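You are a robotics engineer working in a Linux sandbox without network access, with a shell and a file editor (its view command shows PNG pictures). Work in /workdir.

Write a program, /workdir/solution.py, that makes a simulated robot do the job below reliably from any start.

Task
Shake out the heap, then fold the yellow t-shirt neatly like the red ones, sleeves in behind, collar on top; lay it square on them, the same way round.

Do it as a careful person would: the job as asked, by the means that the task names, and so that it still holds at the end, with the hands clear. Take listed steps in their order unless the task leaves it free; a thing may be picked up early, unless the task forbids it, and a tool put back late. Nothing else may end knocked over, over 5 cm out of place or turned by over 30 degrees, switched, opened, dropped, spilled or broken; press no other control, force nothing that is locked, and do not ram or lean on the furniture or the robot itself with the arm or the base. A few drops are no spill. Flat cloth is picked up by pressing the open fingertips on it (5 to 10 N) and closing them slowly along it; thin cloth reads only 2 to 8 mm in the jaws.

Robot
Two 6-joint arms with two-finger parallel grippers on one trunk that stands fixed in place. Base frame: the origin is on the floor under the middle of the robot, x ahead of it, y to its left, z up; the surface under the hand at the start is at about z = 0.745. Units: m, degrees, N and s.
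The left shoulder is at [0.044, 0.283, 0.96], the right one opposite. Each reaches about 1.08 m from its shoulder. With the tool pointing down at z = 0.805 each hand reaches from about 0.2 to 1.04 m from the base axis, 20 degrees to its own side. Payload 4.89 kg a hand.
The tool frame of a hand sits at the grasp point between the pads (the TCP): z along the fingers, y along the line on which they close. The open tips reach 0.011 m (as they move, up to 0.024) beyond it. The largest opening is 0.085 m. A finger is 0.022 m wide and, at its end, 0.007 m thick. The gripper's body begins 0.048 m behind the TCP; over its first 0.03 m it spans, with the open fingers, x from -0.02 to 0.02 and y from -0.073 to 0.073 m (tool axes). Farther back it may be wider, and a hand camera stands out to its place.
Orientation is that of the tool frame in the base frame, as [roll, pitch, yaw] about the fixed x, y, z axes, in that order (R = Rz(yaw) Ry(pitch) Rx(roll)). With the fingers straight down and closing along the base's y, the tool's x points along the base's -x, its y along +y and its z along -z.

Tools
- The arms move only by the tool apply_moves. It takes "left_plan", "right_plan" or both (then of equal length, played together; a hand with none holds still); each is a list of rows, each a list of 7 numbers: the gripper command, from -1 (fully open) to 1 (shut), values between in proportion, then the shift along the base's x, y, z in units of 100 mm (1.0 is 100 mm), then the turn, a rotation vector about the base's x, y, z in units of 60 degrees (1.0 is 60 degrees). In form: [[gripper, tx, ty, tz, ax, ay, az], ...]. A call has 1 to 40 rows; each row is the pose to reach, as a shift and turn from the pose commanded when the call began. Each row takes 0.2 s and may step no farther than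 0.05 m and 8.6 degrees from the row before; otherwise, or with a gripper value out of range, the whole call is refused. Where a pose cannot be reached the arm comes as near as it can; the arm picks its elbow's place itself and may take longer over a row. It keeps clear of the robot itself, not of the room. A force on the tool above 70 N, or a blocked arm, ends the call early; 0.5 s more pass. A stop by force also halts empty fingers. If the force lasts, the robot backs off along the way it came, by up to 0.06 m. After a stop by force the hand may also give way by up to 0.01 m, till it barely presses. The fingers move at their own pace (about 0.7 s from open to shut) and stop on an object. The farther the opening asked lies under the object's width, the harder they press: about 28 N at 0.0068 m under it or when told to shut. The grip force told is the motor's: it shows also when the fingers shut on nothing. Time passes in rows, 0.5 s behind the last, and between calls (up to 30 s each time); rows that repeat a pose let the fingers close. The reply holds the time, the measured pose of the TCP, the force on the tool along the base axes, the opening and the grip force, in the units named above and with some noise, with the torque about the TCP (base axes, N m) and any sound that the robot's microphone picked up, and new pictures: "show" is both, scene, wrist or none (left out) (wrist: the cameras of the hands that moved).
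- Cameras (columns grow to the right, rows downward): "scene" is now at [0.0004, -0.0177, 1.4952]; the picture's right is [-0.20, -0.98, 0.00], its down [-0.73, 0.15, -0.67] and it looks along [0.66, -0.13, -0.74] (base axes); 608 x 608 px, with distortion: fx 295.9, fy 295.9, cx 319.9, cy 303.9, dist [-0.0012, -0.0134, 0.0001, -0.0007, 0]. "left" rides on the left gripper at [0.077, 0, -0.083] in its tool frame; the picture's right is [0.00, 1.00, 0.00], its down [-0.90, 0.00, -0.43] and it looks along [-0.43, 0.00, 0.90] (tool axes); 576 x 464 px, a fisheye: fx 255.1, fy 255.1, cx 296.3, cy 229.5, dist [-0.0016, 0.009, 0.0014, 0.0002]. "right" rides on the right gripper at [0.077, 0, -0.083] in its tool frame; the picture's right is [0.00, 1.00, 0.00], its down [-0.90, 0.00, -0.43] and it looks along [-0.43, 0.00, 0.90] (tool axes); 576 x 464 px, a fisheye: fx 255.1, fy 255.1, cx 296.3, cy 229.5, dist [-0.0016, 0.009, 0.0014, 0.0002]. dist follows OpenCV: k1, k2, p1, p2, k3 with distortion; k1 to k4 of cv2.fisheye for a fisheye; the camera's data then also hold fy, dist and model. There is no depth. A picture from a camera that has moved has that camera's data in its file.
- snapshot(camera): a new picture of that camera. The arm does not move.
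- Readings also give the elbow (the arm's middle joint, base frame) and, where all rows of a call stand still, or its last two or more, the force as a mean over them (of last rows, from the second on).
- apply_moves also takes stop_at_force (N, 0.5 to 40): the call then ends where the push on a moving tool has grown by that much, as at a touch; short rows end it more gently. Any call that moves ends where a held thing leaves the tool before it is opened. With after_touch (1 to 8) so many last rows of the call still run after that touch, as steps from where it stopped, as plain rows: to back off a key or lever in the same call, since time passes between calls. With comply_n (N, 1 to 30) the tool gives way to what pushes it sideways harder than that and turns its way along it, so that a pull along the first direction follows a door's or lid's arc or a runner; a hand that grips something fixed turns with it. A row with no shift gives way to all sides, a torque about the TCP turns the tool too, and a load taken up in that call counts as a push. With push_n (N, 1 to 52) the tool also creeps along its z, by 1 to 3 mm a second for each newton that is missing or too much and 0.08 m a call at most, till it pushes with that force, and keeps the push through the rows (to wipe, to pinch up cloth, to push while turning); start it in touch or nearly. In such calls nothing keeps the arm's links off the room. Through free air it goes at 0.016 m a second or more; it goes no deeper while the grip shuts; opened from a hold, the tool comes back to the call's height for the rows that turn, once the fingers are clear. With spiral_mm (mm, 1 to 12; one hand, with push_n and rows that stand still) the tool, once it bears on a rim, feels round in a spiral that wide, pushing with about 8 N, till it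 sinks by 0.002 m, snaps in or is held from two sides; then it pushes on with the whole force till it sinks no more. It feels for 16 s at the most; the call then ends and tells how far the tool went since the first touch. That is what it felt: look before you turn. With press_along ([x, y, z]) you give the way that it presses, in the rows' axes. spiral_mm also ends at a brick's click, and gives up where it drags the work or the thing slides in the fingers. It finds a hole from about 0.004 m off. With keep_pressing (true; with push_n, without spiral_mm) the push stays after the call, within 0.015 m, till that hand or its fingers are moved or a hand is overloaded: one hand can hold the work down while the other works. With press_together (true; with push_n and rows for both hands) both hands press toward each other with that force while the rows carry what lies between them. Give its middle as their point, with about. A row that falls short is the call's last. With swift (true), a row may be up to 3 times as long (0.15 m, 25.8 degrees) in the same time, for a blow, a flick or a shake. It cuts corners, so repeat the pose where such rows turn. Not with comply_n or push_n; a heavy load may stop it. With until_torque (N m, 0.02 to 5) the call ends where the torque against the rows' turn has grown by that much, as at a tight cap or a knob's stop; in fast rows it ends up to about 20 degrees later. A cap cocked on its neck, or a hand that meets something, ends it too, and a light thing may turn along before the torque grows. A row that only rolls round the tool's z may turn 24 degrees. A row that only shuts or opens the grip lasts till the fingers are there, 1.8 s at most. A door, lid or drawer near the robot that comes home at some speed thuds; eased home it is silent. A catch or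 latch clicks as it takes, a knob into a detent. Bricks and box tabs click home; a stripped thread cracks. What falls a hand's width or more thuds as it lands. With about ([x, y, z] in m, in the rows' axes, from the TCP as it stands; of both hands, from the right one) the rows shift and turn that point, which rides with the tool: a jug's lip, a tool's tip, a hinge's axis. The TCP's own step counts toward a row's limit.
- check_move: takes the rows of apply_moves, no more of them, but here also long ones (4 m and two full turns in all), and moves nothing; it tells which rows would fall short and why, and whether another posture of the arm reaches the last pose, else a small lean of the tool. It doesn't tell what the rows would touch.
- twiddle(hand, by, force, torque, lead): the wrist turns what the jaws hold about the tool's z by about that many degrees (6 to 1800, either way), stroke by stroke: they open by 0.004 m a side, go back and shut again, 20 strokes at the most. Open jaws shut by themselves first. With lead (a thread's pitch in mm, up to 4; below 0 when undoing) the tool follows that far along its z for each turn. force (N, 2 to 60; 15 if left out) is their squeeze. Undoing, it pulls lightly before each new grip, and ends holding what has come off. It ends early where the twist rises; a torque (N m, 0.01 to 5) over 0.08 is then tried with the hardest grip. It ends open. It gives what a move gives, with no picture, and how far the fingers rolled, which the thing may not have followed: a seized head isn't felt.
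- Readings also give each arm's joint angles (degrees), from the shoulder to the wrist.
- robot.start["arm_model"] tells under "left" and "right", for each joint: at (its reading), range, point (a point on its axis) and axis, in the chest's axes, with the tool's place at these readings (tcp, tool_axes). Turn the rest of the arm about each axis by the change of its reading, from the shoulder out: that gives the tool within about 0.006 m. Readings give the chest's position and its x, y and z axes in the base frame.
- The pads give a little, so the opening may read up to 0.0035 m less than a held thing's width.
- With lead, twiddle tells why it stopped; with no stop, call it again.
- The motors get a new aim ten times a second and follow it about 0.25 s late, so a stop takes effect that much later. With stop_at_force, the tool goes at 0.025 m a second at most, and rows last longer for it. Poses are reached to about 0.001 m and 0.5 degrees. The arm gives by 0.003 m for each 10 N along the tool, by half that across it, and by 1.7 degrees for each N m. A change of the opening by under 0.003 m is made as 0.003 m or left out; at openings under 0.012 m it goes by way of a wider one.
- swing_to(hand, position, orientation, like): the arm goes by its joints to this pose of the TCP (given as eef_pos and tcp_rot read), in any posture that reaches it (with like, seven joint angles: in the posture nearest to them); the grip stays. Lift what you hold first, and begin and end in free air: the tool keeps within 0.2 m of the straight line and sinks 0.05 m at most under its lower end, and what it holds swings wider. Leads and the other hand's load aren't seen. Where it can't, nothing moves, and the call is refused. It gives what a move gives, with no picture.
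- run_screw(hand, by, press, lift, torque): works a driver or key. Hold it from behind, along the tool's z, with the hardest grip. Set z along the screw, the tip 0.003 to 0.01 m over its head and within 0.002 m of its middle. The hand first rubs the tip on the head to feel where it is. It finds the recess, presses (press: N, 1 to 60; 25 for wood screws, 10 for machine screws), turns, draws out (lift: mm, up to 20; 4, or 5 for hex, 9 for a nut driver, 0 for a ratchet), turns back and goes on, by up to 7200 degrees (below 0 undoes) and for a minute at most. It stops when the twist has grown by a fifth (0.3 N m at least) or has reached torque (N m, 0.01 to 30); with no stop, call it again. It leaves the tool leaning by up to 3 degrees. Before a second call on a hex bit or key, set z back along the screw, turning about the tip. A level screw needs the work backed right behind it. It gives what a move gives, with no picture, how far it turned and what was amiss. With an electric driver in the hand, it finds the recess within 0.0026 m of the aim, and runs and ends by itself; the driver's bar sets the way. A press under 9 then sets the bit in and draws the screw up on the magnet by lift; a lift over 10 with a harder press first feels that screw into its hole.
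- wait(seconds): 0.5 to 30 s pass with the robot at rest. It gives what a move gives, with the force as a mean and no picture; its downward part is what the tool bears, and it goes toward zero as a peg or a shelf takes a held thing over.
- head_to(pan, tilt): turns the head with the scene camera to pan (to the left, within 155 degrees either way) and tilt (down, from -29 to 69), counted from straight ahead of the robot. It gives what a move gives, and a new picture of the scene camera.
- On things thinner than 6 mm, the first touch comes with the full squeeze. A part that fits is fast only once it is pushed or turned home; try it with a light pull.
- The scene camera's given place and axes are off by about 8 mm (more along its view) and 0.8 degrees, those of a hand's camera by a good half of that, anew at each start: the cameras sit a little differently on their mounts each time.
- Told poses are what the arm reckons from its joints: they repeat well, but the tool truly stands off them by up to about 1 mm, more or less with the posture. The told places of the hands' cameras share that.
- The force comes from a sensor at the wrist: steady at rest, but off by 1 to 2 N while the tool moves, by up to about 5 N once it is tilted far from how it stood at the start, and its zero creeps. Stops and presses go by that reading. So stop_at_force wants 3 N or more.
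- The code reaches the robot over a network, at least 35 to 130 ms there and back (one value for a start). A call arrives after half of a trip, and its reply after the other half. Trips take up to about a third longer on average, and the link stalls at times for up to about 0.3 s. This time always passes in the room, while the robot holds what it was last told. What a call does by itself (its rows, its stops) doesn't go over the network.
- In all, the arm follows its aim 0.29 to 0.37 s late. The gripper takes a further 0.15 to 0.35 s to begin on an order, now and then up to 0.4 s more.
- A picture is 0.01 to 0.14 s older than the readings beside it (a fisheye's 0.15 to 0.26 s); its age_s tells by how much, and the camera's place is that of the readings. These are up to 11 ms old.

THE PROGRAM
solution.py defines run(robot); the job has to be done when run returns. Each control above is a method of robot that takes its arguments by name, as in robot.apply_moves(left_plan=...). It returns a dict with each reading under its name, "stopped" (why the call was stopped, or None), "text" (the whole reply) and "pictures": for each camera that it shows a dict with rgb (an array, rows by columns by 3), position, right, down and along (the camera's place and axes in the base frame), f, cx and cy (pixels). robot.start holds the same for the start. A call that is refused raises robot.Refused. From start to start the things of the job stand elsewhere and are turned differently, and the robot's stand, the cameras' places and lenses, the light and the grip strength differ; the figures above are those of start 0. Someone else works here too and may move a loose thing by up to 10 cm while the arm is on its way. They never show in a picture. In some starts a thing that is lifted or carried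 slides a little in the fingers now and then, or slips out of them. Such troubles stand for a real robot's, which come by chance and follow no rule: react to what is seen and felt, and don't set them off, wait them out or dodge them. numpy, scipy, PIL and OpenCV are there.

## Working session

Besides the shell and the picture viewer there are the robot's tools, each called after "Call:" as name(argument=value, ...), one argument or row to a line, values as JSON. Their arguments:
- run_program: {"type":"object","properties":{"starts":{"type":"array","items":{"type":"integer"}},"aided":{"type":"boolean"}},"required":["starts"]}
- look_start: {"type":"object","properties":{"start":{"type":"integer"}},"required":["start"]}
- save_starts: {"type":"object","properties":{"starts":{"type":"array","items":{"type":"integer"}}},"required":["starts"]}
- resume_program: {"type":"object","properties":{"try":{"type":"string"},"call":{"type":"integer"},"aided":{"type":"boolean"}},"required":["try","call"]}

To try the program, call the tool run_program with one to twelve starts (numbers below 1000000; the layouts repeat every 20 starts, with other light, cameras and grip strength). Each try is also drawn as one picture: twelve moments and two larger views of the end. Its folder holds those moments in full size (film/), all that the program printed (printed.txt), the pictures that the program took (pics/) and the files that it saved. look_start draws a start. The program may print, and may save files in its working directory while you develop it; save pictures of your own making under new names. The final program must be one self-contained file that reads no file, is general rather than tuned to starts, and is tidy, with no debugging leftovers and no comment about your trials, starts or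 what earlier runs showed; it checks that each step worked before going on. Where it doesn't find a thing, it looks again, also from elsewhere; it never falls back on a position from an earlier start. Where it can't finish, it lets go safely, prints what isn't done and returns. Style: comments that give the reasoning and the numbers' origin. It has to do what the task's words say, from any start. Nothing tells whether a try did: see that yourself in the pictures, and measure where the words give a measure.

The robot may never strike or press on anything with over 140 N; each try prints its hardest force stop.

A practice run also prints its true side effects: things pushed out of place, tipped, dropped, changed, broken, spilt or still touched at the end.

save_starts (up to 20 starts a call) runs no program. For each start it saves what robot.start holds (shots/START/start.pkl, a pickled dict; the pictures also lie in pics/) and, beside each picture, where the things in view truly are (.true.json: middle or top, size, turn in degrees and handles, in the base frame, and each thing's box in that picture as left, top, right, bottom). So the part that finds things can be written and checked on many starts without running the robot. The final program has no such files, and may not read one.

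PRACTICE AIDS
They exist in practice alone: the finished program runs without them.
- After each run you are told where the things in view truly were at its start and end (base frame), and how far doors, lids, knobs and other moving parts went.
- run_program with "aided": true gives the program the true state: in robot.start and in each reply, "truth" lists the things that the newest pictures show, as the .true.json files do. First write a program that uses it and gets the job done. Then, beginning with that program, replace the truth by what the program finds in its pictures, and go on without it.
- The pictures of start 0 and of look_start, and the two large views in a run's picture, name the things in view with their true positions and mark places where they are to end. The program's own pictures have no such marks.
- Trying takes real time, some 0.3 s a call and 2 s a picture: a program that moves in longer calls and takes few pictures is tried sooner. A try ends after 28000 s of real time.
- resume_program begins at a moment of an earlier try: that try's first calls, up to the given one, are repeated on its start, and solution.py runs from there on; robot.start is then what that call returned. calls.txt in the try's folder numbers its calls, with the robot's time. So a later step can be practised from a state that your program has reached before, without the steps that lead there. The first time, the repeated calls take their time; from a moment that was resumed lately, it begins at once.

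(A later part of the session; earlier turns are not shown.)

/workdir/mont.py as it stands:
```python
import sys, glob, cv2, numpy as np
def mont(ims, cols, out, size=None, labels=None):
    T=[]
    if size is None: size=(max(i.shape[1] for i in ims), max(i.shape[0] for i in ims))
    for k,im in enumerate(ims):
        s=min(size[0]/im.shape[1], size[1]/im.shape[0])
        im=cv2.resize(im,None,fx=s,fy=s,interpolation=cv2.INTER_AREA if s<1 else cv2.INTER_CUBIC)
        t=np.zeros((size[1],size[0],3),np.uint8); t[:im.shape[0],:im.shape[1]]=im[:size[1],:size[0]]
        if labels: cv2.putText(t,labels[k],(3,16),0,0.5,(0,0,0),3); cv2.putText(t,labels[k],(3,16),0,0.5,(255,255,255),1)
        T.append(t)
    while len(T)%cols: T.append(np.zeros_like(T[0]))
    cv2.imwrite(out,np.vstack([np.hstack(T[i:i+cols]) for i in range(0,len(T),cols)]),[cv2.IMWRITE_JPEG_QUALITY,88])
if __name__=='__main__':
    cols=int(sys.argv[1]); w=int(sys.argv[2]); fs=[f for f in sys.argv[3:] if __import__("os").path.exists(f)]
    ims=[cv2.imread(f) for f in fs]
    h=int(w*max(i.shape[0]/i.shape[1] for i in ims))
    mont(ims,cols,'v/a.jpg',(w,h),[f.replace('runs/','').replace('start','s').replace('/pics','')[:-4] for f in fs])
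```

```bash
cd /workdir; sed -n 1,300p src/f_job.py
```

```text
# --------------------------------------------------------------------------------------- the job

# Where the side folds lie from the shirt's middle: half a red shirt's width (0.106 m), plus the
# 0.005 m that a closing pinch draws the cloth outward. The shoulders widen when the packet hangs.
FOLD_AT_HEM, FOLD_AT_SLEEVE = 0.111, 0.108
SLIDE = 0.003              # the first fold draws the shirt to its side, and so takes in less than the second
SHORT_OF_HEM = 0.018       # the shoulders are laid so far short of the hem; the collar makes that up
MOST_SETBACKS, MOST_SECONDS = 12, 1200     # the work gives up after five times its usual length
FORCE_ONE = 0  #dbg
SLANTS, SLANT_COST = (0, 10, 20, 30), 0.6  #dbg
HEM_IN = 0.02  #dbg
LENIENT = False  #dbg
CLIMB = 0.02  #dbg


class Job:
    """The steps of the work. Each first looks whether the shirt is as that step needs it."""

    def __init__(self, robot):
        self.robot, self.hands = robot, Hands(robot)
        self.table = self.pile = self.pile_shape = self.sheet = None
        self.place = None              # where the shirt was last seen or left
        self.bias = np.zeros(2)        # by how much the right hand's camera misplaces things
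        self.last_look = (None, None, None)
        self.repeats = 0               # how often the present step has met with a setback

    def opening(self, usual):
        """A pinch takes more cloth when its step is being repeated."""
        return usual + 0.005 * self.repeats

    # ---- looking

    def spot(self, colour, cams=()):
        """The rough place of the yellow or the red cloth, and the pictures; the head turns till it shows."""
        turns = (self.hands.picture("scene", self.robot.head_to(pan=pan, tilt=45)) for pan in (-15, -50, 25, -85))
        for cam in itertools.chain(cams, turns):
            view = View(cam, [0.65, -0.15], 0.8, 0.004, TOP + 0.03)
            cloth = view.garment(getattr(view, colour))
            if view.area(cloth) > 0.008:           # a third of the heap
                return view.xy[cloth].mean(0), cam
        raise Setback(f"no {colour} shirt is in view")

    def parked(self, hand):
        return Goal(at(self.table.at(0.15, -0.12 if hand == "left" else 0.6), 1.07), -self.table.v, OPEN)

    def look(self, centre, z, across=None):
        """A view from the right hand, high enough to show the whole shirt between and before the fingers."""
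        reply, place, cam = self.last_look
        if reply is not self.hands.reply or across is not None or dist(place, centre) > 0.04:
            across = -self.table.v if across is None else across
            away = unit(centre - ARM_BASE["right"][:2])
            for back in (0, 0.04, 0.08, 0.12, 0.16):       # a hand that cannot be right above looks aslant
                above = Goal(at(centre - 0.03 * side(across) - back * away, TOP + 0.375), across, OPEN,
                             np.degrees(back / 0.375) * away, give=15)
                if dist(self.hands.weigh([{"right": above}])[0][0]["right"].lean, above.lean) < 5:
                    break
            self.hands.go(self.hands.rising(HANDS, PILE_TOP + 0.1) + [{"left": self.parked("left"), "right": above}], show="wrist")
            cam = self.hands.picture("right")
            cam["position"] = cam["position"] - at(self.bias, 0)
            self.last_look = self.hands.reply, centre, cam
        return View(cam, centre, 0.42, 0.002, z, self.table.u)

    def look_at_shirt(self, z=TOP + 0.003):
        for _ in range(4):
            view = self.look(self.place, z)
            cut_off = grown(view.shirt, 2) & ~view.seen
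            if view.area(view.shirt) < 0.005:
                self.place = self.spot("yellow")[0]
            elif cut_off.any():
                self.place = self.place + 0.05 * unit(view.xy[cut_off].mean(0) - self.place)
            elif dist(view.xy[view.shirt].mean(0), self.place) > 0.08:
                self.place = view.xy[view.shirt].mean(0)
            else:
                dbg_view(self.step, view, None); dbg_truth(self.hands, self.step)  #dbg
                return view
        raise Setback("the yellow shirt is not to be seen from above")

    def look_at_pile(self, place, across=None):
        for _ in range(3):
            view = self.look(place, PILE_TOP - 0.006, across)      # the height of its rounded edges
            red = view.garment(view.red)
            pile = find_folded(view, red)
            if pile and dist(pile.o, place) < 0.06:
                dbg_view("pile", view, red); note("pile", pile.o, pile.up, pile.size, pile.print_at)  #dbg
                return pile, view.cam
            place = view.xy[red].mean(0) if red.any() else self.spot("red")[0]
        raise Setback("the pile of red shirts is not to be made out")

    def survey(self):
        cams = [self.hands.picture(name, self.robot.start) for name in ("scene", "right", "left")]
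        self.place, cam = self.spot("yellow", cams)
        self.table = self.hands.table = find_table(cams + [cam] * all(cam is not c for c in cams), self.place)
        if self.table is None:
            raise Setback("the table is not to be made out")
        note("table", self.table.o, np.degrees(self.table.yaw))  #dbg
        # The camera's error turns with the hand. So the pile truly lies halfway between where two
        # opposite views show it, and their difference gives the error in the usual view.
        self.bias = np.zeros(2)
        one = self.look_at_pile(self.spot("red", cams)[0], self.table.u)[0]
        other = self.look_at_pile(one.o, -self.table.u)[0]
        self.pile = one
        if dist(one.o, other.o) < 0.04:                            # else the pile has been moved meanwhile
            self.bias, self.pile.o = side(one.o - other.o) / 2, (one.o + other.o) / 2
        # From right above its corner the table is seen more exactly; but the views have to agree.
        close = find_table([self.look(self.table.at(0.12, 0.2), TOP).cam], self.place)
        if close and dist(close.o, self.table.o) < 0.04 and abs(close.yaw - self.table.yaw) < np.radians(4):
            self.table = self.hands.table = close
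        note("table", self.table.o, np.degrees(self.table.yaw), "bias", self.bias, "pile", self.pile.o)  #dbg

    def surface(self, p):
        return PILE_TOP if (abs(self.pile.xy(p)) < self.pile.size / 2).all() else TOP

    def site(self, u, aside=0.0):
        """A point on the middle line of the table's free end.

        That line keeps the sleeves (0.24 m from it) between the table's edge and the pile. Where it
        can't, or the hem's corner would lie too far for the left arm, one sleeve hangs over the edge.
        """
        free = self.table.uv(self.pile.corners())[:, 1].min()
        beyond = dist(self.table.at(LENGTH, 0.23 - WIDTH / 2), ARM_BASE["left"][:2]) - REACH
        return self.table.at(u, np.clip(min(free - 0.24, 0.23 - beyond), 0.19, 0.23) + aside)

    # ---- shaking out

    def shake_out(self):
        """Lifts and spreads the shirt till its hem shows."""
        view = self.look_at_shirt(TOP + 0.02)
        self.unfold(view, find_tips(view))
        for _ in range(4):
            view = self.look_at_shirt()
            if find_hem(view):
                return
            # What the left hand held last is an end of the shirt, and so the best thing to lift next.
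            left_end = end_of(view.xy[view.shirt], -self.table.v), -self.table.v
            self.unfold(view, [left_end] + find_tips(view))

    def unfold(self, view, tips):
        hands, table = self.hands, self.table
        grasps, others = [], opened(view.green | view.red, 2)
        for end, out in tips:
            # The fingers need the table under them, and must keep off the other garments.
            for inset in (0.018, 0.035, 0.05):
                p = end - inset * out
                if table.uv(p).min() > 0.015 and not others[np.linalg.norm(view.xy - p, axis=-1) < 0.035].any():
                    grasps.append(Grasp(p, side(out), 0.05, tip=(out, inset, 0.025), z=self.surface(p) + 0.002))
                    break
        middle = view.xy[np.unravel_index(ndi.distance_transform_edt(view.shirt).argmax(), view.shirt.shape)]
        if not grasps:                             # no tip lies free on the table
            grasps = [Grasp(middle, table.v, 0.06, z=self.surface(middle) + 0.005)]
        grasp = hands.choose([{"right": grasps[self.repeats % len(grasps)]}])[0]["right"]
        hands.pinch({"right": grasp})
        self.place = self.site(0.25)

        def right_hand(p, height):
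            return {"right": Goal(at(p, TOP + height), grasp.across)}

        # By a sleeve the shirt hangs 0.55 m long. Drawn to the right as it is lowered, it trails its other end.
        hands.go([right_hand(grasp.p, 0.15), right_hand(middle, 0.33), right_hand(self.site(0.25, -0.05), 0.57)])
        hands.shake(["right"], -0.08 * table.u)
        for height in (0.28, 0.08):                # a shirt that is still folded hangs shorter
            hands.go([right_hand(self.site(0.25, -0.12), height + 0.25), right_hand(self.site(0.25, 0.22), height)])
            view = self.look_from_left(self.site(0.25, -0.15), 0.185, table.u, 0.27)
            if (table.uv(view.xy[view.shirt])[:, 1] < table.uv(self.site(0, 0.1))[1]).sum() > 100:
                break
            hands.go([{"left": self.parked("left")}])
        else:
            raise Setback("the shirt's free end is not in view")
        end = end_of(view.xy[view.shirt], -table.v, 0.008)
        hands.pinch(hands.choose([{"left": Grasp(end + 0.014 * table.v, table.u, self.opening(0.036), tip=(-table.v, 0.014, 0.008))}])[0])
        self.spread()
        hands.release(["left"])
        view = self.look_from_left(self.site(0.25, -0.11), 0.285, -table.v, 0.42)
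        if not find_hem(view):
            # The hands had two corners across the shirt; the corner that hung down lies next to the right hand's.
            cloth, out = view.xy[view.shirt], unit(table.u - 0.5 * table.v)
            end = end_of(cloth[cloth @ table.u > (cloth @ table.u).max() - 0.06], out)
            hands.pinch(hands.choose([{"left": Grasp(end - 0.02 * out, side(out), 0.045, tip=(out, 0.02, 0.02))}])[0])
            self.spread()
        hands.release(sorted(hands.holding))

    def look_from_left(self, p, height, across, half):
        """A view from the left hand, while the right one holds the shirt."""
        self.hands.go(self.hands.rising(["left"], TOP + 0.11) + [{"left": Goal(at(p, TOP + height), across, OPEN)}], show="wrist")
        view = View(self.hands.picture("left"), p + 0.07 * self.table.v, half, 0.002, TOP + 0.004)
        dbg_view("left", view, view.shirt); dbg_truth(self.hands, "left")  #dbg
        return view

    def spread(self):
        """Stretches the shirt between the hands, shakes it, and lays it out toward the robot."""
        hands, table = self.hands, self.table
        across = {h: hands.now(h).across for h in HANDS}

        def held(u, height, gap):
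            return abreast(self.site(u, -0.01), table.v, gap, TOP + height, across)

        gap = min(dist(hands.now("left").p, hands.now("right").p) - 0.03, 0.44)
        hands.go([held(0.27, 0.2, gap), held(0.28, 0.4, gap)])
        gap = hands.tauten(0.52)                   # the span of the sleeves
        note("gap", gap)  #dbg
        hands.shake(HANDS, -0.1 * table.u)
        # The hem comes down 0.4 m from the front edge, or nearer if the left hand could not take it there.
        nearer = np.clip(dist(self.site(0.4, -0.12), ARM_BASE["left"][:2]) - REACH + 0.015, 0, 0.05)
        last = held(0.11 - nearer, 0.032, min(gap, 0.48))
        last["right"].p[2] = PILE_TOP + 0.02       # it may end over the pile's edge
        hands.go([held(0.38 - nearer, 0.36, gap), held(0.16 - nearer, 0.11, gap), last])

    # ---- laying flat

    def lay_flat(self):
        """Lays the shirt out by its hem; should it come face up, it is turned by its left sleeve."""
        for _ in range(3):
            view = self.look_at_shirt()
            hem = find_hem(view)
            if not hem:
                raise Spoilt("the hem does not show")
            self.lay_by_hem(view, *hem)
            view = self.look_at_shirt()
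            if view.area(view.blue & view.shirt) < 0.001:
                return self.check_flat(view)
            cloth = view.xy[view.shirt]
            sleeve = cloth[self.table.uv(cloth)[:, 0] < self.table.uv(self.place)[0] - 0.05]
            self.unfold(view, [(end_of(sleeve, -self.table.v), -self.table.v)])
        raise Spoilt("the shirt keeps coming face up")

    def lay_steps(self, grasps, inward, hem_u):
        table, line = self.table, grasps["right"].p - grasps["left"].p
        gap, hang = np.linalg.norm(line) - 0.015, LENGTH - 0.015       # the pinches gather some cloth

        def held(u, height):
            return abreast(self.site(u), table.v, gap, TOP + height, {h: turned(g.across, angle(line, table.v)) for h, g in grasps.items()})

        lift = abreast(grasps["left"].p + line / 2 + 0.02 * inward, unit(line), gap, TOP + 0.08, {h: g.across for h, g in grasps.items()})
        # The collar touches down near the table's front edge, but not nearer to the robot than the
        # arms can hold it; then the hands sink by as much as they advance.
        near = max(hem_u - hang, (0.24 - self.site(0)[0]) / table.u[0])
        return [lift, held(0.25, 0.28), held(0.22, hang + 0.06), held(near, hang + 0.03), held(near, hang),
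                held(hem_u - 0.035, 0.037), held(hem_u, 0.007)]

    def lay_by_hem(self, view, a, b, inward):
        hands, table = self.hands, self.table
        if (b - a) @ table.v < 0:
            a, b = b, a
        line, opening = unit(b - a), self.opening(0.035)
        inset = opening / 2 - 0.003                # the outer finger stands on the cloth's very edge
        corners = {h: Grasp(corner - inset * out + 0.012 * inward, line, opening, [(out, inset), (-inward, 0.012)])
                   for h, corner, out in (("left", a, -line), ("right", b, line))}
        # The hem goes as far back as the arms and the green heap behind it allow.
        green = table.uv(view.xy[opened(view.green, 3)])
        room = green[abs(green[:, 1] - table.uv(self.site(0))[1]) < WIDTH / 2 + 0.02, 0].min(initial=1.0)
        for hem_u in np.arange(np.clip(room - 0.03, 0.44, 0.49), 0.39, -0.015):
            grasps = hands.choose([corners], lambda grasps: self.lay_steps(grasps, inward, hem_u))[0]
            if hands.weigh(self.lay_steps(grasps, inward, hem_u)[-1:])[1] < 0.8:
                break
        note("  lay", room, hem_u)  #dbg
        hands.pinch(grasps)
        self.place = self.site(hem_u + 0.012 - LENGTH / 2)
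        steps = self.lay_steps(grasps, inward, hem_u)
        hands.go(steps[:3])
        hands.shake(HANDS, -0.1 * table.u)
        hands.go(steps[3:])
        hands.lay_down({"left": at(-0.03 * table.v, -0.002), "right": at(0.03 * table.v, -0.002)}, 0.025)

    def check_flat(self, view):
        hem = find_hem(view)
        if not hem or hem[2] @ self.table.u > -0.9:
            raise Setback("the shirt has not come down flat")
        self.sheet = fit_sheet(view, Frame((hem[0] + hem[1]) / 2, hem[2]), 0.24)
        note("flat", self.sheet.o, self.sheet.up, self.sheet.size, view.area(view.shirt))  #dbg
        if (abs(self.sheet.size[0] - WIDTH) > 0.03 or not self.at_full_length(self.sheet)
                or view.area(view.shirt) < 0.92 * self.sheet.size.prod()):
            raise Setback("the shirt has not come down flat")

    def at_full_length(self, sheet):
        """What hangs over the table's front edge does not show from above."""
        return min(LENGTH, self.table.uv(sheet.o)[0]) - 0.03 < sheet.size[1] < LENGTH + 0.03

    # ---- folding

    def fold_right_side(self):
        view = self.fold_side(1)
        # The fold shifts the shirt a little, so its middle is taken anew from the side still open.
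        half = fit_sheet(view, self.sheet, 0.24)
        self.sheet = Frame(half.at((self.sheet.size[0] - half.size[0]) / 2, 0), half.up, self.sheet.size)
        note("refit", self.sheet.o, self.sheet.up, half.size)  #dbg

    def fold_left_side(self):
        self.fold_side(-1)

    def fold_side(self, k):
        """Folds in what lies beyond the fold line at the sleeve and at the hem: both at once if
        the hands can, else one after the other."""
        hands, out = self.hands, k * self.sheet.left
        opening = self.opening(0.035)
        inset = opening / 2 - 0.003

        def then(grasps):
            return self.side_steps(k, grasps)

        for _ in range(5):
            view = self.look_at_shirt()
```

```bash
cd /workdir; sed -n 301,700p src/f_job.py
```

```text
            x, y = (self.sheet.xy(view.outline(view.shirt)) * [k, 1]).T
            hem_at = np.median(y[(x > 0.07) & (y < 0.03)].tolist() or [0]) + HEM_IN
            spots = []
            for height in (hem_at, SLEEVE_AT):
                far = x[abs(y - height) < 0.008].max(initial=0)
                note("  side", k, height, far)  #dbg
                # A sleeve that hangs over the table's edge is taken where it still lies on the top.
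                over = max(0, 0.008 - self.table.uv(self.sheet.at(k * far, height))[1])
                if far > FOLD_AT_HEM + 0.03:
                    spots.append(Grasp(self.sheet.at(k * (far - over - inset), height), out, opening, [] if over else [(out, inset)]))
            if not spots:
                return view
            grasps, strain = hands.choose(either_hand(spots), then) if len(spots) == 2 else (None, np.inf)
            if FORCE_ONE and k == 1: strain = 9  #dbg
            if strain > TOO_STRAINED:
                grasps = hands.choose([{h: spots[0]} for h in HANDS], then)[0]
                hands.go([{h: self.parked(h) for h in HANDS if h not in grasps}])
            hands.pinch(grasps)
            hands.go(then(grasps), step=0.03)
            hands.lay_down({h: at(-0.04 * out, -0.002) for h in grasps}, 0.02)
        raise Spoilt("a side does not stay folded")

    def side_steps(self, k, grasps):
        """Half a circle about the fold line, flattened by a fifth so that the cloth stays slack."""
        steps = [{} for _ in range(6)]
        for h, g in grasps.items():
            x, y = self.sheet.xy(g.p)
            line = (FOLD_AT_SLEEVE if y > LENGTH / 2 else FOLD_AT_HEM) - k * SLIDE
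            radius = k * x - g.opening / 2 * abs(g.across @ self.sheet.left) - line
            for step, t in zip(steps, np.arange(1, 7) / 6):
                p = self.sheet.at(k * (line + radius * np.cos(np.pi * t) + 0.006 * t), y)
                step[h] = Goal(at(p, TOP + 0.002 + 0.012 * t + 0.8 * radius * np.sin(np.pi * t)), g.across)
        return steps

    def look_at_strip(self):
        view = self.look_at_shirt()
        strip = fit_sheet(view, self.sheet, LENGTH - 0.07)
        x, y = strip.xy(view.outline(view.shirt)).T
        widths = np.array([np.ptp(x[abs(y - height) < 0.01]) for height in np.linspace(0.025, strip.size[1] - 0.06, 8)])
        note("strip", strip.o, strip.up, strip.size, widths, abs(x).max())  #dbg
        if LENIENT: widths = self.pile.size[0]  #dbg
        if abs(widths - self.pile.size[0]).max() > 0.028 or not self.at_full_length(strip):
            raise Spoilt("the sides are not folded in straight")
        self.sheet = strip
        return view

    def fold_in_half(self):
        hands = self.hands
        view = self.look_at_strip()
        room = min(self.table.uv(self.sheet.at(x, SHOULDER_AT))[0] for x in (-0.09, 0.09))
        if room < 0.01:                            # the outer fingers need the table under them
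            self.tug(0.03 - room)
            view = self.look_at_strip()
        strip, opening = self.sheet, self.opening(0.04)
        shoulders = corner_grasps(strip, view.outline(view.shirt), 1, opening, opening / 2, TOP + 0.001)
        grasps = hands.choose(either_hand(shoulders), lambda grasps: self.half_steps(grasps, 0.1)[3:])[0]
        hands.pinch(grasps)
        pull = min((0, 0.05, 0.1, 0.15), key=lambda pull: sum(hands.weigh(self.half_steps(grasps, pull))[1:]) + 2 * pull)
        note("  pull", pull)  #dbg
        steps = self.half_steps(grasps, pull)
        self.place = strip.at(0, pull + LENGTH / 4)
        hands.go(steps[:6], step=0.035, show="wrist")
        for h in HANDS:                            # the hem is now in view: aim at where it lies
            end = steps[-1][h].p[:2].copy()
            shift = Grasp(end, strip.up, 0, [(-strip.up, opening + SHORT_OF_HEM)]).aim(hands.picture(h)) - end
            for step in steps[6:]:
                step[h].p[:2] += shift
        hands.go(steps[6:], step=0.03)
        hands.lay_down({h: at(-0.04 * strip.up, 0) for h in HANDS}, 0.022)

    def tug(self, far):
        """Draws the folded strip back by the middle of its hem."""
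        back = -self.sheet.up
        grasps = self.hands.choose([{"right": Grasp(self.sheet.at(0, 0.015), back, 0.036, [(back, 0.015)])}])[0]
        self.hands.pinch(grasps)
        self.hands.go([{"right": self.hands.moved("right", at(t * far * back, z))} for t, z in ((0.2, 0.012), (1, 0.007))], step=0.02)
        self.hands.lay_down({"right": at(0.03 * back, 0)}, 0.025)
        self.sheet.o = self.sheet.o + far * back
        self.place = self.place + far * back

    def half_steps(self, grasps, pull):
        """The shoulders go up, over, and down on the hem. Where that lies too far for the arms,
        they first go higher, which draws the whole strip nearer by `pull`."""
        steps = [{} for _ in range(8)]
        for h, g in grasps.items():
            x, y = self.sheet.xy(g.p)
            start, end = y - g.opening / 2 + pull, g.opening + SHORT_OF_HEM + pull
            radius = (start - end) / 2
            for step, a in zip(steps, np.radians([20, 45, 70, 90, 110, 135, 160, 180])):
                along = end + radius * (1 + np.cos(a))
                over = max(0, along - y - 0.3 * pull)
                height = 0.004 + 0.016 * a / np.pi + 0.7 * radius * np.sin(a) + 1.2 * over
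                step[h] = Goal(at(self.sheet.at(x, along - over), TOP + height), g.across)
        return steps

    # ---- stacking

    def check_packet(self, view, slack):
        """The folded shirt, if it is like the red ones; `slack` allows for its lying askew or draped."""
        packet = find_folded(view, view.shirt)
        if packet is None:
            raise Spoilt("the shirt is no packet with the print on top")
        note("packet", packet.o, np.degrees(angle(self.pile.up, packet.up)), packet.size, "out", packet.sticks_out, "fill", packet.fill, "print", packet.print_at)  #dbg
        if (abs(packet.size - self.pile.size).max() > 0.025 + slack or packet.sticks_out > 0.015 + slack
                or packet.fill < 0.925 - 2 * slack or abs(packet.print_at - self.pile.print_at).max() > 0.03 + slack):
            raise Spoilt("the shirt is not folded neatly")
        return packet

    def carry(self):
        hands = self.hands
        view = self.look_at_shirt(TOP + 0.012)
        if dist(self.place, self.pile.o) < 0.25:
            return
        packet = self.check_packet(view, 0.003)
        self.pile, cam = self.look_at_pile(self.pile.o)
        close = View(cam, self.pile.o, 0.14, 0.002, PILE_TOP - 0.006, self.pile.up)
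        self.pile_shape = close.garment(close.red)
        opening = self.opening(0.04)
        corners = dict(zip(HANDS, corner_grasps(packet, view.outline(view.shirt), -1, opening, opening / 2 - 0.003, TOP + 0.002)))
        landing, slant = self.landing(packet, corners["left"])
        note("  landing", self.pile.xy(landing.o), np.degrees(angle(self.pile.up, landing.up)), "slant", np.degrees(slant))  #dbg

        def then(grasps):
            return self.peel_steps(packet, grasps) + self.drape_steps(packet, landing, slant, grasps)

        grasps = hands.choose([corners], then)[0]
        hands.pinch(grasps)
        steps = then(grasps)
        hands.go(steps[:4], step=0.035)
        dbg_snap(self, "hang")  #dbg
        self.place = landing.o
        hands.go(steps[4:6], step=0.025); dbg_snap(self, "drape"); steps = steps[2:]  #dbg
        hands.go(steps[4:], step=0.025)
        hands.lay_down({h: at(-0.03 * landing.up, 0.012) for h in HANDS}, 0.025)

    def peel_steps(self, packet, grasps):
        """The packet is peeled up by its fold till it hangs higher than the pile."""
        hang = packet.size[1] - grasps["left"].opening + 0.008
        return [{h: Goal(at(g.p + along * packet.up, z), g.across, None, g.lean) for h, g in grasps.items()}
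                for along, z in ((0.02, TOP + 0.07), (0.1, TOP + hang - 0.03), (0.15, PILE_TOP + hang + 0.02))]

    def drape_steps(self, packet, landing, slant, grasps):
        """The hanging packet touches down at the landing's far edge, and is laid toward the near one.

        With a slant it hangs tilted by that angle, touches down with its far left corner, and is
        laid obliquely. The left hand then need not reach as far as the place of that corner.
        """
        steps, ahead = [{} for _ in range(5)], turned(landing.up, slant)
        top = max(self.surface(landing.at(x, 0)) for x in (-0.09, 0.09)) + 0.014
        for h, g in grasps.items():
            x, hang = packet.xy(g.p)[0], packet.size[1] - g.opening + 0.008
            end = landing.at(x, g.opening - 0.012 - self.pile.size[1] / 2)
            run = self.pile.size[1] - g.opening + 0.022
            scale = np.cos(slant) + np.sin(slant) * (packet.size[0] / 2 - x) / hang
            path = ((run, hang + 0.006, 1), (run - 0.005, hang - 0.019, 1), (run - 0.06, hang - 0.074, 0.8), (0.04, 0.051, 0.3), (0, 0, 0))
            for step, (along, height, share) in zip(steps, path):
                turn = angle(packet.up, landing.up) + share * slant
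                step[h] = Goal(at(end + scale * along * ahead, top + scale * height), turned(g.across, turn), None,
                               turned(g.lean, turn) - np.degrees(share * slant) * side(ahead))
        return steps

    def landing(self, packet, left):
        """The place nearest to the pile on which the left hand can drape the packet, and the slant.

        The end with the fold may fall 0.02 m shorter than the collar's: it is the narrower one. A
        packet that has to be towed lies either well up on the pile, or so far off that the towing
        hand fits in between.
        """
        pile = self.pile
        nearer = unit(ARM_BASE["left"][:2] - pile.o)
        for short, shorter in itertools.product(np.r_[0:0.155:0.01, 0.27:0.4:0.015], (0, 0.01, 0.02)):
            place = Frame(pile.o + (short + shorter / 2) * nearer, pile.size[1] * pile.up - shorter * nearer)
            rated = []
            for slant, turn in itertools.product(np.radians(SLANTS), (0, np.pi)):
                strain, cost = self.hands.weigh(self.drape_steps(packet, place, slant, {"left": left.turned(turn)})[::2])[1:]
                if strain < 1:
                    rated.append((cost + SLANT_COST * slant, slant))
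            if rated:
                return place, min(rated)[1]
        raise Setback("both hands cannot come near the pile")

    def square_up(self):
        """Tows the packet till its edges lie on the pile's."""
        for tows in range(4):
            view = self.look(self.pile.o, PILE_TOP + 0.015)
            self.pile.o, self.pile.up = track_pile(view.cam, PILE_TOP - 0.006, self.pile, self.pile_shape)
            dbg_view("stack", view, None, lines=[self.pile.corners()]); dbg_truth(self.hands, "stack"); note("tracked", self.pile.o, self.pile.up)  #dbg
            if view.area(view.shirt) > 0.02 and dist(view.xy[view.shirt].mean(0), self.pile.o) > 0.2:
                self.place = view.xy[view.shirt].mean(0)
                view = self.look_at_shirt(TOP + 0.012)
            packet = self.check_packet(view, 0.03)
            self.place = packet.o
            off = abs(self.pile.xy(packet.corners()) - self.pile.xy(self.pile.corners())).max()
            note("  off", off, self.pile.xy(packet.o))  #dbg
            # The task allows 0.025 m. A tow ruffles the packet, and can only mend a shift of the whole.
            if off < 0.024 or abs(self.pile.xy(packet.o)).max() < 0.015 or tows == 3:
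                break
            self.tow(packet)
        if LENIENT: return  #dbg
        self.check_packet(view, 0.003)
        if off > 0.027:
            raise Spoilt("the shirt does not lie square on the pile")

    def tow(self, packet):
        """Draws the packet along one of its axes by the middle of the edge that leads."""
        hands, pile = self.hands, self.pile
        way = packet.xy(pile.o)
        axis = np.argmax(abs(way))
        far, out = abs(way[axis]), (packet.left, packet.up)[axis] * np.sign(way[axis])
        opening, inset = 0.05, 0.013               # the outer finger comes down 0.01 m beyond the edge
        turn, arm = angle(packet.up, pile.up), packet.size[axis] / 2 - inset
        drift = np.clip((pile.o - packet.o) @ side(out), -0.3 * far, 0.3 * far)
        # The packet turns as the line of pull misses its centre of weight, which the sleeves put
        # 0.005 m toward the collar; 0.0088 m2 is its radius of gyration, squared.
        aside = np.clip((drift * arm - 0.0088 * turn) / far, -0.03, 0.03) + 0.005 * packet.up @ side(out)
        hitch = arm * out + aside * side(out)
        # Leaned and shoved inward, the outer finger reaches lower and gets under all the layers.
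        z = self.surface(packet.o + hitch + (inset + 0.012) * out) - 0.001
        grasp = hands.choose([{"right": Grasp(packet.o + hitch, out, opening, [(out, inset)], z=z, lean=-25 * out)}])[0]["right"]
        hands.pinch({"right": grasp}, 5.0, at(-0.012 * out, 0))
        note("  hitch", hands.reply["right_gripper_width"])  #dbg
        if hands.reply["right_gripper_width"] < 0.005 - 0.001 * axis:      # the upper half alone reads 0.0035 m
            raise Setback("the pinch has not taken all the layers")
        far += max(0, pile.size[axis] - packet.size[axis]) / 2 - 0.012     # a draped packet is yet to lie flat
        shift = far * out + drift * side(out) + turned(hitch, turn) - hitch
        note("  tow", way, np.degrees(turn), drift, aside, shift)  #dbg

        def towed(t, height):
            return {"right": Goal(at(grasp.p + t * shift, PILE_TOP + height), turned(grasp.across, t * turn), None, grasp.lean, give=20)}

        # Lifted higher, the corners would droop and crease it; lower, it would drag the red shirt along.
        hands.go([towed(0, 0.022), towed(0.2, 0.03 + CLIMB * (z < TOP)), towed(0.6, 0.03 + CLIMB * (z < TOP)), towed(1, 0.022)], step=0.015)
        hands.lay_down({"right": at(0.02 * turned(out, turn), 0.008)}, 0.045)

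    # ---- the whole

    def put_down(self):
        """Lowers what the hands still hold: in place if it is low, else on the free end of the table."""
        hands, held = self.hands, sorted(self.hands.holding)
        middle = np.mean([hands.now(h).p for h in held], 0)
        stations = [at(middle, min(middle[2], self.surface(middle[:2]) + 0.04))]
        if middle[2] > TOP + 0.2:
            for h in set(HANDS) - set(held):
                hands.go(hands.rising([h], TOP + 0.15) + [{h: self.parked(h)}])
            self.place = self.site(0.25)
            stations = [at(self.site(0.33), max(middle[2], TOP + 0.35)), at(self.site(0.15), TOP + 0.06)]
        hands.go([{h: hands.moved(h, p - middle) for h in held} for p in stations])

    def let_go(self):
        hands = self.hands
        moves = [self.put_down] * bool(hands.holding) + [
            lambda: hands.release(HANDS, 0.04),
            lambda: hands.shift({h: max(0, PILE_TOP + 0.12 - hands.now(h).p[2]) * Z for h in HANDS})]
        for move in moves:
            try:
                move()
            except Setback as setback:
                print("While letting go:", setback)

    def work(self):
        steps = [self.survey, self.shake_out, self.lay_flat, self.fold_right_side, self.fold_left_side,
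                 self.fold_in_half, self.carry, self.square_up]
        done = 0
        done = [step.__name__ for step in steps].index(getattr(self, "resume_at", "survey"))  #dbg
        for _ in range(MOST_SETBACKS):
            try:
                for step in steps[done:]:
                    self.step = step.__name__; note("STEP", self.step, self.hands.reply["clock"]); dbg_state(self)  #dbg
                    step()
                    done, self.repeats = done + 1, 0
                print("The yellow shirt lies folded on the pile.")
                return
            except (Setback, ValueError) as setback:       # numpy's error where an outline lacks a part
                print(f"Setback in {steps[done].__name__}: {setback}")
                note("SETBACK", self.step, repr(setback))  #dbg
                self.let_go()
                self.repeats += 1
                if isinstance(setback, Spoilt) or self.repeats > 2:
                    done, self.repeats = min(done, 1), 0
            if self.hands.reply["clock"] > MOST_SECONDS:
                break
        print("Not done:", ", ".join(step.__name__ for step in steps[done:]))


def run(robot):
    Job(robot).work()
```

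```bash
cd /workdir; cat src/x_dbg.py src/y_var.py src/z_exp.py src/zz.py build.sh ed.py show.sh
```

```text
import os, re, time
T0 = time.time()
START = int(re.findall(r"start(\d+)", os.getcwd())[-1]) if "start" in os.getcwd() else -1
LOG = open("log.txt", "w") if START >= 0 else None
NPIC = [0]
MAX_CLOCK = 1e9
class Enough(Exception): pass
def note(*a):
    print(*[np.round(x, 3).tolist() if isinstance(x, (np.ndarray, float)) else x for x in a], file=LOG, flush=True)
def dbg_move(s, rows, short):
    L = s.reply; s.calls = getattr(s, "calls", 0) + 1
    note("   mv%d t=%.1f r=%.0f" % (s.calls, L["clock"], time.time() - T0), len(next(iter(rows.values()))), *[(h[0], L[h + "_eef_pos"], np.round(s.now(h).lean).astype(int).tolist(), L[h + "_wrist_force"], L[h + "_gripper_width"]) for h in rows], L["stopped"] or "", "SHORT" if short else "", *["RED %s" % t["centre"][:2] for t in L.get("truth") or [] if "red" in t["name"] and t["centre"][2] > 0.77])
    if short and not L["stopped"]: note(L["text"])
    if L["clock"] > MAX_CLOCK and not s.holding and not getattr(s, "over", 0):
        s.over = 1; raise Enough()
def dbg_terms(s, keys):
    out = {}
    for n, key in enumerate(keys):
        b = {}
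        for h, g in key.items():
            b[h] = posture(h, g.p, tool(g.across, g.lean), s.table)[1]
            for k, v in posture.terms.items():
                if v[0] > out.get(h[0] + k, (0.3,))[0]: out[h[0] + k] = (round(float(v[0]), 1), n)
        if len(b) == 2:
            c = crowding(*b.values())[0, 0]
            if c > out.get("crowd", (0.3,))[0]: out["crowd"] = (round(float(c), 1), n)
    return out
def dbg_strain(s, part, leans, standing):
    P = [posture(h, g.p, tool(g.across, leans[h]), s.table) for h, g in part.items()]
    balls = [p[1] for p in P] + list(standing)
    return float(sum(p[0][0] for p in P) + crowding(*balls)[0, 0])
def dbg_choice(s, r):
    note("  choice", float(r[0]), float(r[2]), list(r[1]), dbg_terms(s, next(iter(r[1].values())).keys[0]), "skew %.1f" % next(iter(r[1].values())).keys[1])
def dbg_view(name, w, mask=None, pts=(), lines=()):
    im = w.rgb[..., ::-1].copy()
    if mask is not None: cv2.drawContours(im, cv2.findContours(mask.astype(np.uint8), cv2.RETR_LIST, 1)[0], -1, (255, 0, 255), 1)
    for p in pts: cv2.circle(im, tuple(w.pixel(p).round().astype(int).tolist()), 3, (0, 0, 255), 1)
    for l in lines: cv2.polylines(im, [w.pixel(np.array(l)).round().astype(np.int32)], True, (255, 0, 0), 1)
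    NPIC[0] += 1
    if LOG: cv2.imwrite("d%02d_%s.png" % (NPIC[0], name), im)
def dbg_truth(s, tag):
    for t in s.reply.get("truth") or []:
        if "yellow" in t["name"]: note("TRUTH", tag, "open", t["lies_open"], "top", t["top_z"], t["own_corners"], t["neck"], "box", t["corners"])
def dbg_end(job):
    try:
        P = job.pile; h = job.hands
        h.go([{"right": Goal(at(P.o + 0.0 * job.table.u, 0.99), -job.table.v, OPEN, give=15)}], show="wrist")
        dbg_view("final", View(h.picture("right"), P.o, 0.22, 0.001, PILE_TOP + 0.015, job.table.u)); dbg_truth(h, "final")
    except Exception as e:
        note("dbg_end", e)
def dbg_snap(job, name, camera="scene"):
    NPIC[0] += 1
    cv2.imwrite("d%02d_%s.png" % (NPIC[0], name), job.robot.snapshot(camera=camera)["pictures"][camera]["rgb"][..., ::-1])
MOST_SETBACKS = 2
MAX_CLOCK = 300
LENIENT = True
import pickle, glob
RUN = int(re.findall(r"runs/(\d+)", os.getcwd())[-1]) if "runs/" in os.getcwd() else -1
def dbg_state(job):
    if LOG:
        pack = lambda o: (type(o).__name__, vars(o)) if isinstance(o, (Frame, Table)) else (None, o)
        pickle.dump(dict(step=job.step, clock=job.hands.reply["clock"], **{k: pack(getattr(job, k)) for k in "table pile pile_shape sheet place bias".split()}),
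                    open("state_%07.1f_%s.pkl" % (job.hands.reply["clock"], job.step), "wb"))
def run(robot):
    job = Job(robot)
    if robot.start["clock"] > 1:
        d = sorted(glob.glob("/workdir/runs/*_start%d/pics/000_scene.png" % START))[0][:-9]
        job.hands.cast = {n: colour_cast(dict(rgb=cv2.imread(d + n + ".png")[..., ::-1])) for n in ("scene", "left", "right")}
        f = sorted(glob.glob("/workdir/runs/*_start%d/state_%07.1f_*.pkl" % (START, robot.start["clock"])))[0]
        s = pickle.load(open(f, "rb")); job.resume_at = s.pop("step"); s.pop("clock"); note("RESUME", f, EXPS.get(RUN))
        for k, (c, v) in s.items():
            if c: o = object.__new__(globals()[c]); vars(o).update(v); v = o
            setattr(job, k, v)
        job.hands.table = job.table
    try:
        job.work()
        dbg_end(job)
    except Enough:
        print("cut short")
EXPS = {}
VARS = {55: dict(SLANTS=(40,)), 75: dict(SLANTS=(48,)), 29: dict(CLIMB=0.03), 49: dict(CLIMB=0.09, HEM_IN=0.04)}
globals().update(VARS.get(START, {})); globals().update(EXPS.get(RUN, {}))
cd /workdir
cat src/a_base.py src/b_see.py src/c_kin.py src/d_move.py src/e_pinch.py src/f_job.py > /tmp/all.py
grep -v '#dbg$' /tmp/all.py > final.py
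cat /tmp/all.py src/x_dbg.py src/y_var.py src/z_exp.py src/zz.py > lib.py
python3 -c "import lib, final" && if [ "$1" = final ]; then cp final.py solution.py; elif [ "$1" = dev ]; then cp lib.py solution.py; fi
def sub(p,a,b):
    p='src/'+p; s=open(p).read(); assert s.count(a)==1,(p,s.count(a),a); open(p,'w').write(s.replace(a,b))
def between(p,a,b,new):
    p='src/'+p; s=open(p).read(); i=s.index(a); j=s.index(b,i); open(p,'w').write(s[:i]+new+s[j:])
# usage: show.sh RUN "regex" starts...
r=$1; p=$2; shift; shift
for s in "$@"; do echo "== $s"; grep -E "$p" runs/${r}_start$s/log.txt | cut -c1-${W:-150}; done
```

```bash
cd /workdir; cat last.py dry.py; python3 last.py 029 final; W=200 sh show.sh 029 "^strip|^packet|landing|  off" 20 21 22 23 24 35
```

```text
import sys,glob,cv2
from mont import mont
def pics(run,names,crop,pick=-1):
    ims=[];L=[]
    for d in sorted(glob.glob(f'runs/{run}_start*')):
        fs=sorted(f for n in names.split(',') for f in glob.glob(f'{d}/d*_{n}.png'))
        if not fs: continue
        f=fs[pick]; im=cv2.imread(f); n=im.shape[0]; c=int(n*(1-crop)/2); ims.append(im[c:n-c,c:n-c]); L.append(f.split('start')[1][:-4])
    return ims,L
if __name__=='__main__':
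    ims,L=pics(sys.argv[1],sys.argv[2],float(sys.argv[3]) if len(sys.argv)>3 else 0.6,int(sys.argv[4]) if len(sys.argv)>4 else -1)
    mont(ims,4,'v/a.jpg',(380,380),L)
from lib import *
import lib, pickle, sys
Ls=pickle.load(open('layouts.pkl','rb')); Ls[16]=Ls[18]
class R: pass
def rect(x0,x1,y0,y1):
    xs=np.arange(x0,x1,0.002); ys=np.arange(y0,y1,0.002)
    return np.vstack([np.c_[xs,0*xs+y0],np.c_[xs,0*xs+y1],np.c_[0*ys+x0,ys],np.c_[0*ys+x1,ys]])
LOGS=[]
W=lambda F,q:F.at(q[:,:1],q[:,1:])
lib.note=lambda *a: LOGS.append(a)
def job(l):
    r=R(); r.start=pickle.load(open(f'shots/{l}/start.pkl','rb')); s=Job(r); s.table=s.hands.table=Table(Ls[l]['o'],Ls[l]['a'])
    s.pile=Frame(*Ls[l]['pile'],np.array([.21,.232])); return s
def rep(tag): a=LOGS[-1]; return '%s %.1f %s %s'%(tag,a[2],a[4],a[5]) if a[2]>0.6 or '0.0' not in a[5] else ''
def one(l):
    s=job(l); T=s.table; H=s.hands; t0=time.time(); out=[l,T.o.round(2),round(np.degrees(T.yaw)),T.uv(s.site(0))[1].round(2)]
    cams=[H.picture(n) for n in ('scene','right','left')]
    try: out+=['spot',dist(s.spot('red',cams)[0],s.pile.o).__round__(2)]
    except Exception as e: out+=['NO RED']
    for ac in (T.u,-T.u,-T.v):
        k,w,c=H.weigh([{'left':s.parked('left'),'right':Goal(at(s.pile.o-0.03*side(ac),TOP+.375),ac,OPEN,give=15)}])
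        if w>0.5 or np.linalg.norm(k[0]['right'].lean)>9: out+=['look',ac.round(1),round(w,1),k[0]['right'].lean.round(),dbg_terms(H,k)]
    co={"left":Grasp(s.site(0.39,-.16),T.v,.035),"right":Grasp(s.site(0.39,.16),T.v,.035)}
    for hem_u in np.arange(.49,.39,-.015):
        g,st=H.choose([co],lambda g:s.lay_steps(g,-T.u,hem_u))
        if H.weigh(s.lay_steps(g,-T.u,hem_u)[-1:])[1]<0.8: break
    out+=['hem',round(hem_u,3),rep('lay')]
    F=s.sheet=Frame(s.site(hem_u+0.012),-T.u)
    for k in (1,-1):
        spots=[Grasp(F.at(k*(x-.0145),y),k*F.left,.035) for x,y in ((.215,SLEEVE_AT),(.175,.02))]
        g,st=H.choose(either_hand(spots),lambda g:s.side_steps(k,g)); out+=[rep('side%d'%k)]
        if st>1.5:
            for sp in spots: H.choose([{h:sp} for h in HANDS],lambda g:s.side_steps(k,g)); out+=[LOGS[-1][3],rep('one')]
    if hem_u<0.465:
        F=s.sheet=Frame(s.site(0.495),-T.u); H.choose([{'right':Grasp(F.at(0,.015),F.up,.036)}]); out+=[rep('tug')]
    g,st=H.choose(either_hand(corner_grasps(F,W(F,rect(-.107,.107,0,.465)),1,.04,.02,TOP)),lambda g:s.half_steps(g,0.1)[3:]); out+=[rep('half')]
    pull=min((0,.05,.1,.15),key=lambda p:sum(H.weigh(s.half_steps(g,p))[1:])+2*p); k,w,c=H.weigh(s.half_steps(g,pull)); out+=['pull',pull,round(w,1),dbg_terms(H,k) if w>.6 else '']
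    K=Frame(F.at(0,pull+.12),T.u,np.array([.212,.24]))
    co=dict(zip(HANDS,corner_grasps(K,W(K,rect(-.107,.107,-.12,.12)),-1,.04,.017,TOP)))
    S,al=s.landing(K,co['left']); H.choose([co],lambda g:s.peel_steps(K,g)+s.drape_steps(K,S,al,g)); out+=['land',s.pile.xy(S.o).round(3),round(np.degrees(al)),rep('carry'),'t',round(time.time()-t0,1)]
    return ' '.join(str(o) for o in out if not (isinstance(o,str) and not o))
if __name__=='__main__':
    from multiprocessing import Pool
    for r in Pool(2).imap(one,list(map(int,sys.argv[1:]))): print(r)
== 20
strip [0.875, -0.092] [-1.0, 0.003] [0.219, 0.502] [0.214, 0.222, 0.224, 0.222, 0.22, 0.216, 0.216, 0.214] 0.113
packet [0.739, -0.091] 11.854 [0.223, 0.237] out 0.007 fill 0.975 print [-0.002, -0.05]
  landing [0.0, 0.0] 0.0 slant 20.0
packet [0.549, -0.5] 4.181 [0.255, 0.237] out 0.008 fill 0.94 print [0.004, -0.056]
  off 0.037 [0.006, 0.003]
== 21
strip [0.965, 0.027] [-0.999, -0.052] [0.216, 0.508] [0.21, 0.217, 0.219, 0.219, 0.217, 0.215, 0.216, 0.213] 0.11
packet [0.83, 0.018] 16.868 [0.22, 0.243] out 0.006 fill 0.975 print [0.009, -0.049]
  landing [0.0, 0.0] 0.0 slant 30.0
packet [0.682, -0.44] 1.15 [0.235, 0.237] out 0.009 fill 0.959 print [-0.007, -0.057]
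  off 0.027 [0.014, 0.003]
== 22
strip [0.899, -0.126] [-0.999, -0.05] [0.206, 0.489] [0.201, 0.207, 0.214, 0.213, 0.211, 0.203, 0.203, 0.202] 0.107
packet [0.772, -0.129] 31.233 [0.211, 0.233] out 0.004 fill 0.988 print [-0.002, -0.055]
  landing [0.005, -0.009] -0.0 slant 30.0
packet [0.661, -0.513] 2.016 [0.223, 0.236] out 0.009 fill 0.955 print [-0.002, -0.066]
  off 0.024 [0.011, -0.007]
== 23
strip [0.906, -0.14] [-1.0, -0.016] [0.204, 0.495] [0.197, 0.204, 0.211, 0.209, 0.208, 0.203, 0.2, 0.194] 0.106
packet [0.797, -0.141] -30.772 [0.208, 0.242] out 0.007 fill 0.968 print [0.01, -0.048]
  landing [0.005, -0.0] -2.478 slant 20.0
packet [0.628, -0.562] -1.963 [0.235, 0.237] out 0.01 fill 0.923 print [-0.004, -0.057]
  off 0.03 [0.013, 0.005]
== 24
strip [0.747, -0.089] [-0.999, -0.048] [0.202, 0.484] [0.196, 0.204, 0.205, 0.205, 0.203, 0.202, 0.203, 0.203] 0.103
packet [0.624, -0.086] 30.729 [0.202, 0.231] out 0.006 fill 0.971 print [0.005, -0.046]
  landing [0.0, 0.0] 0.0 slant 30.0
packet [0.486, -0.559] -0.791 [0.22, 0.232] out 0.007 fill 0.947 print [-0.007, -0.06]
  off 0.019 [0.009, 0.002]
== 35
strip [0.946, -0.134] [-0.999, -0.047] [0.208, 0.492] [0.21, 0.212, 0.214, 0.213, 0.211, 0.202, 0.201, 0.203] 0.108
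packet [0.815, -0.144] 17.566 [0.209, 0.235] out 0.002 fill 1.0 print [0.002, -0.056]
  landing [0.041, -0.044] 0.0 slant 30.0
packet [0.663, -0.56] 7.819 [0.188, 0.233] out 0.006 fill 0.958 print [0.01, -0.072]
  off 0.076 [0.049, -0.037]
packet [0.668, -0.608] 0.019 [0.22, 0.236] out 0.004 fill 0.957 print [-0.001, -0.068]
  off 0.022 [0.005, -0.018]
```

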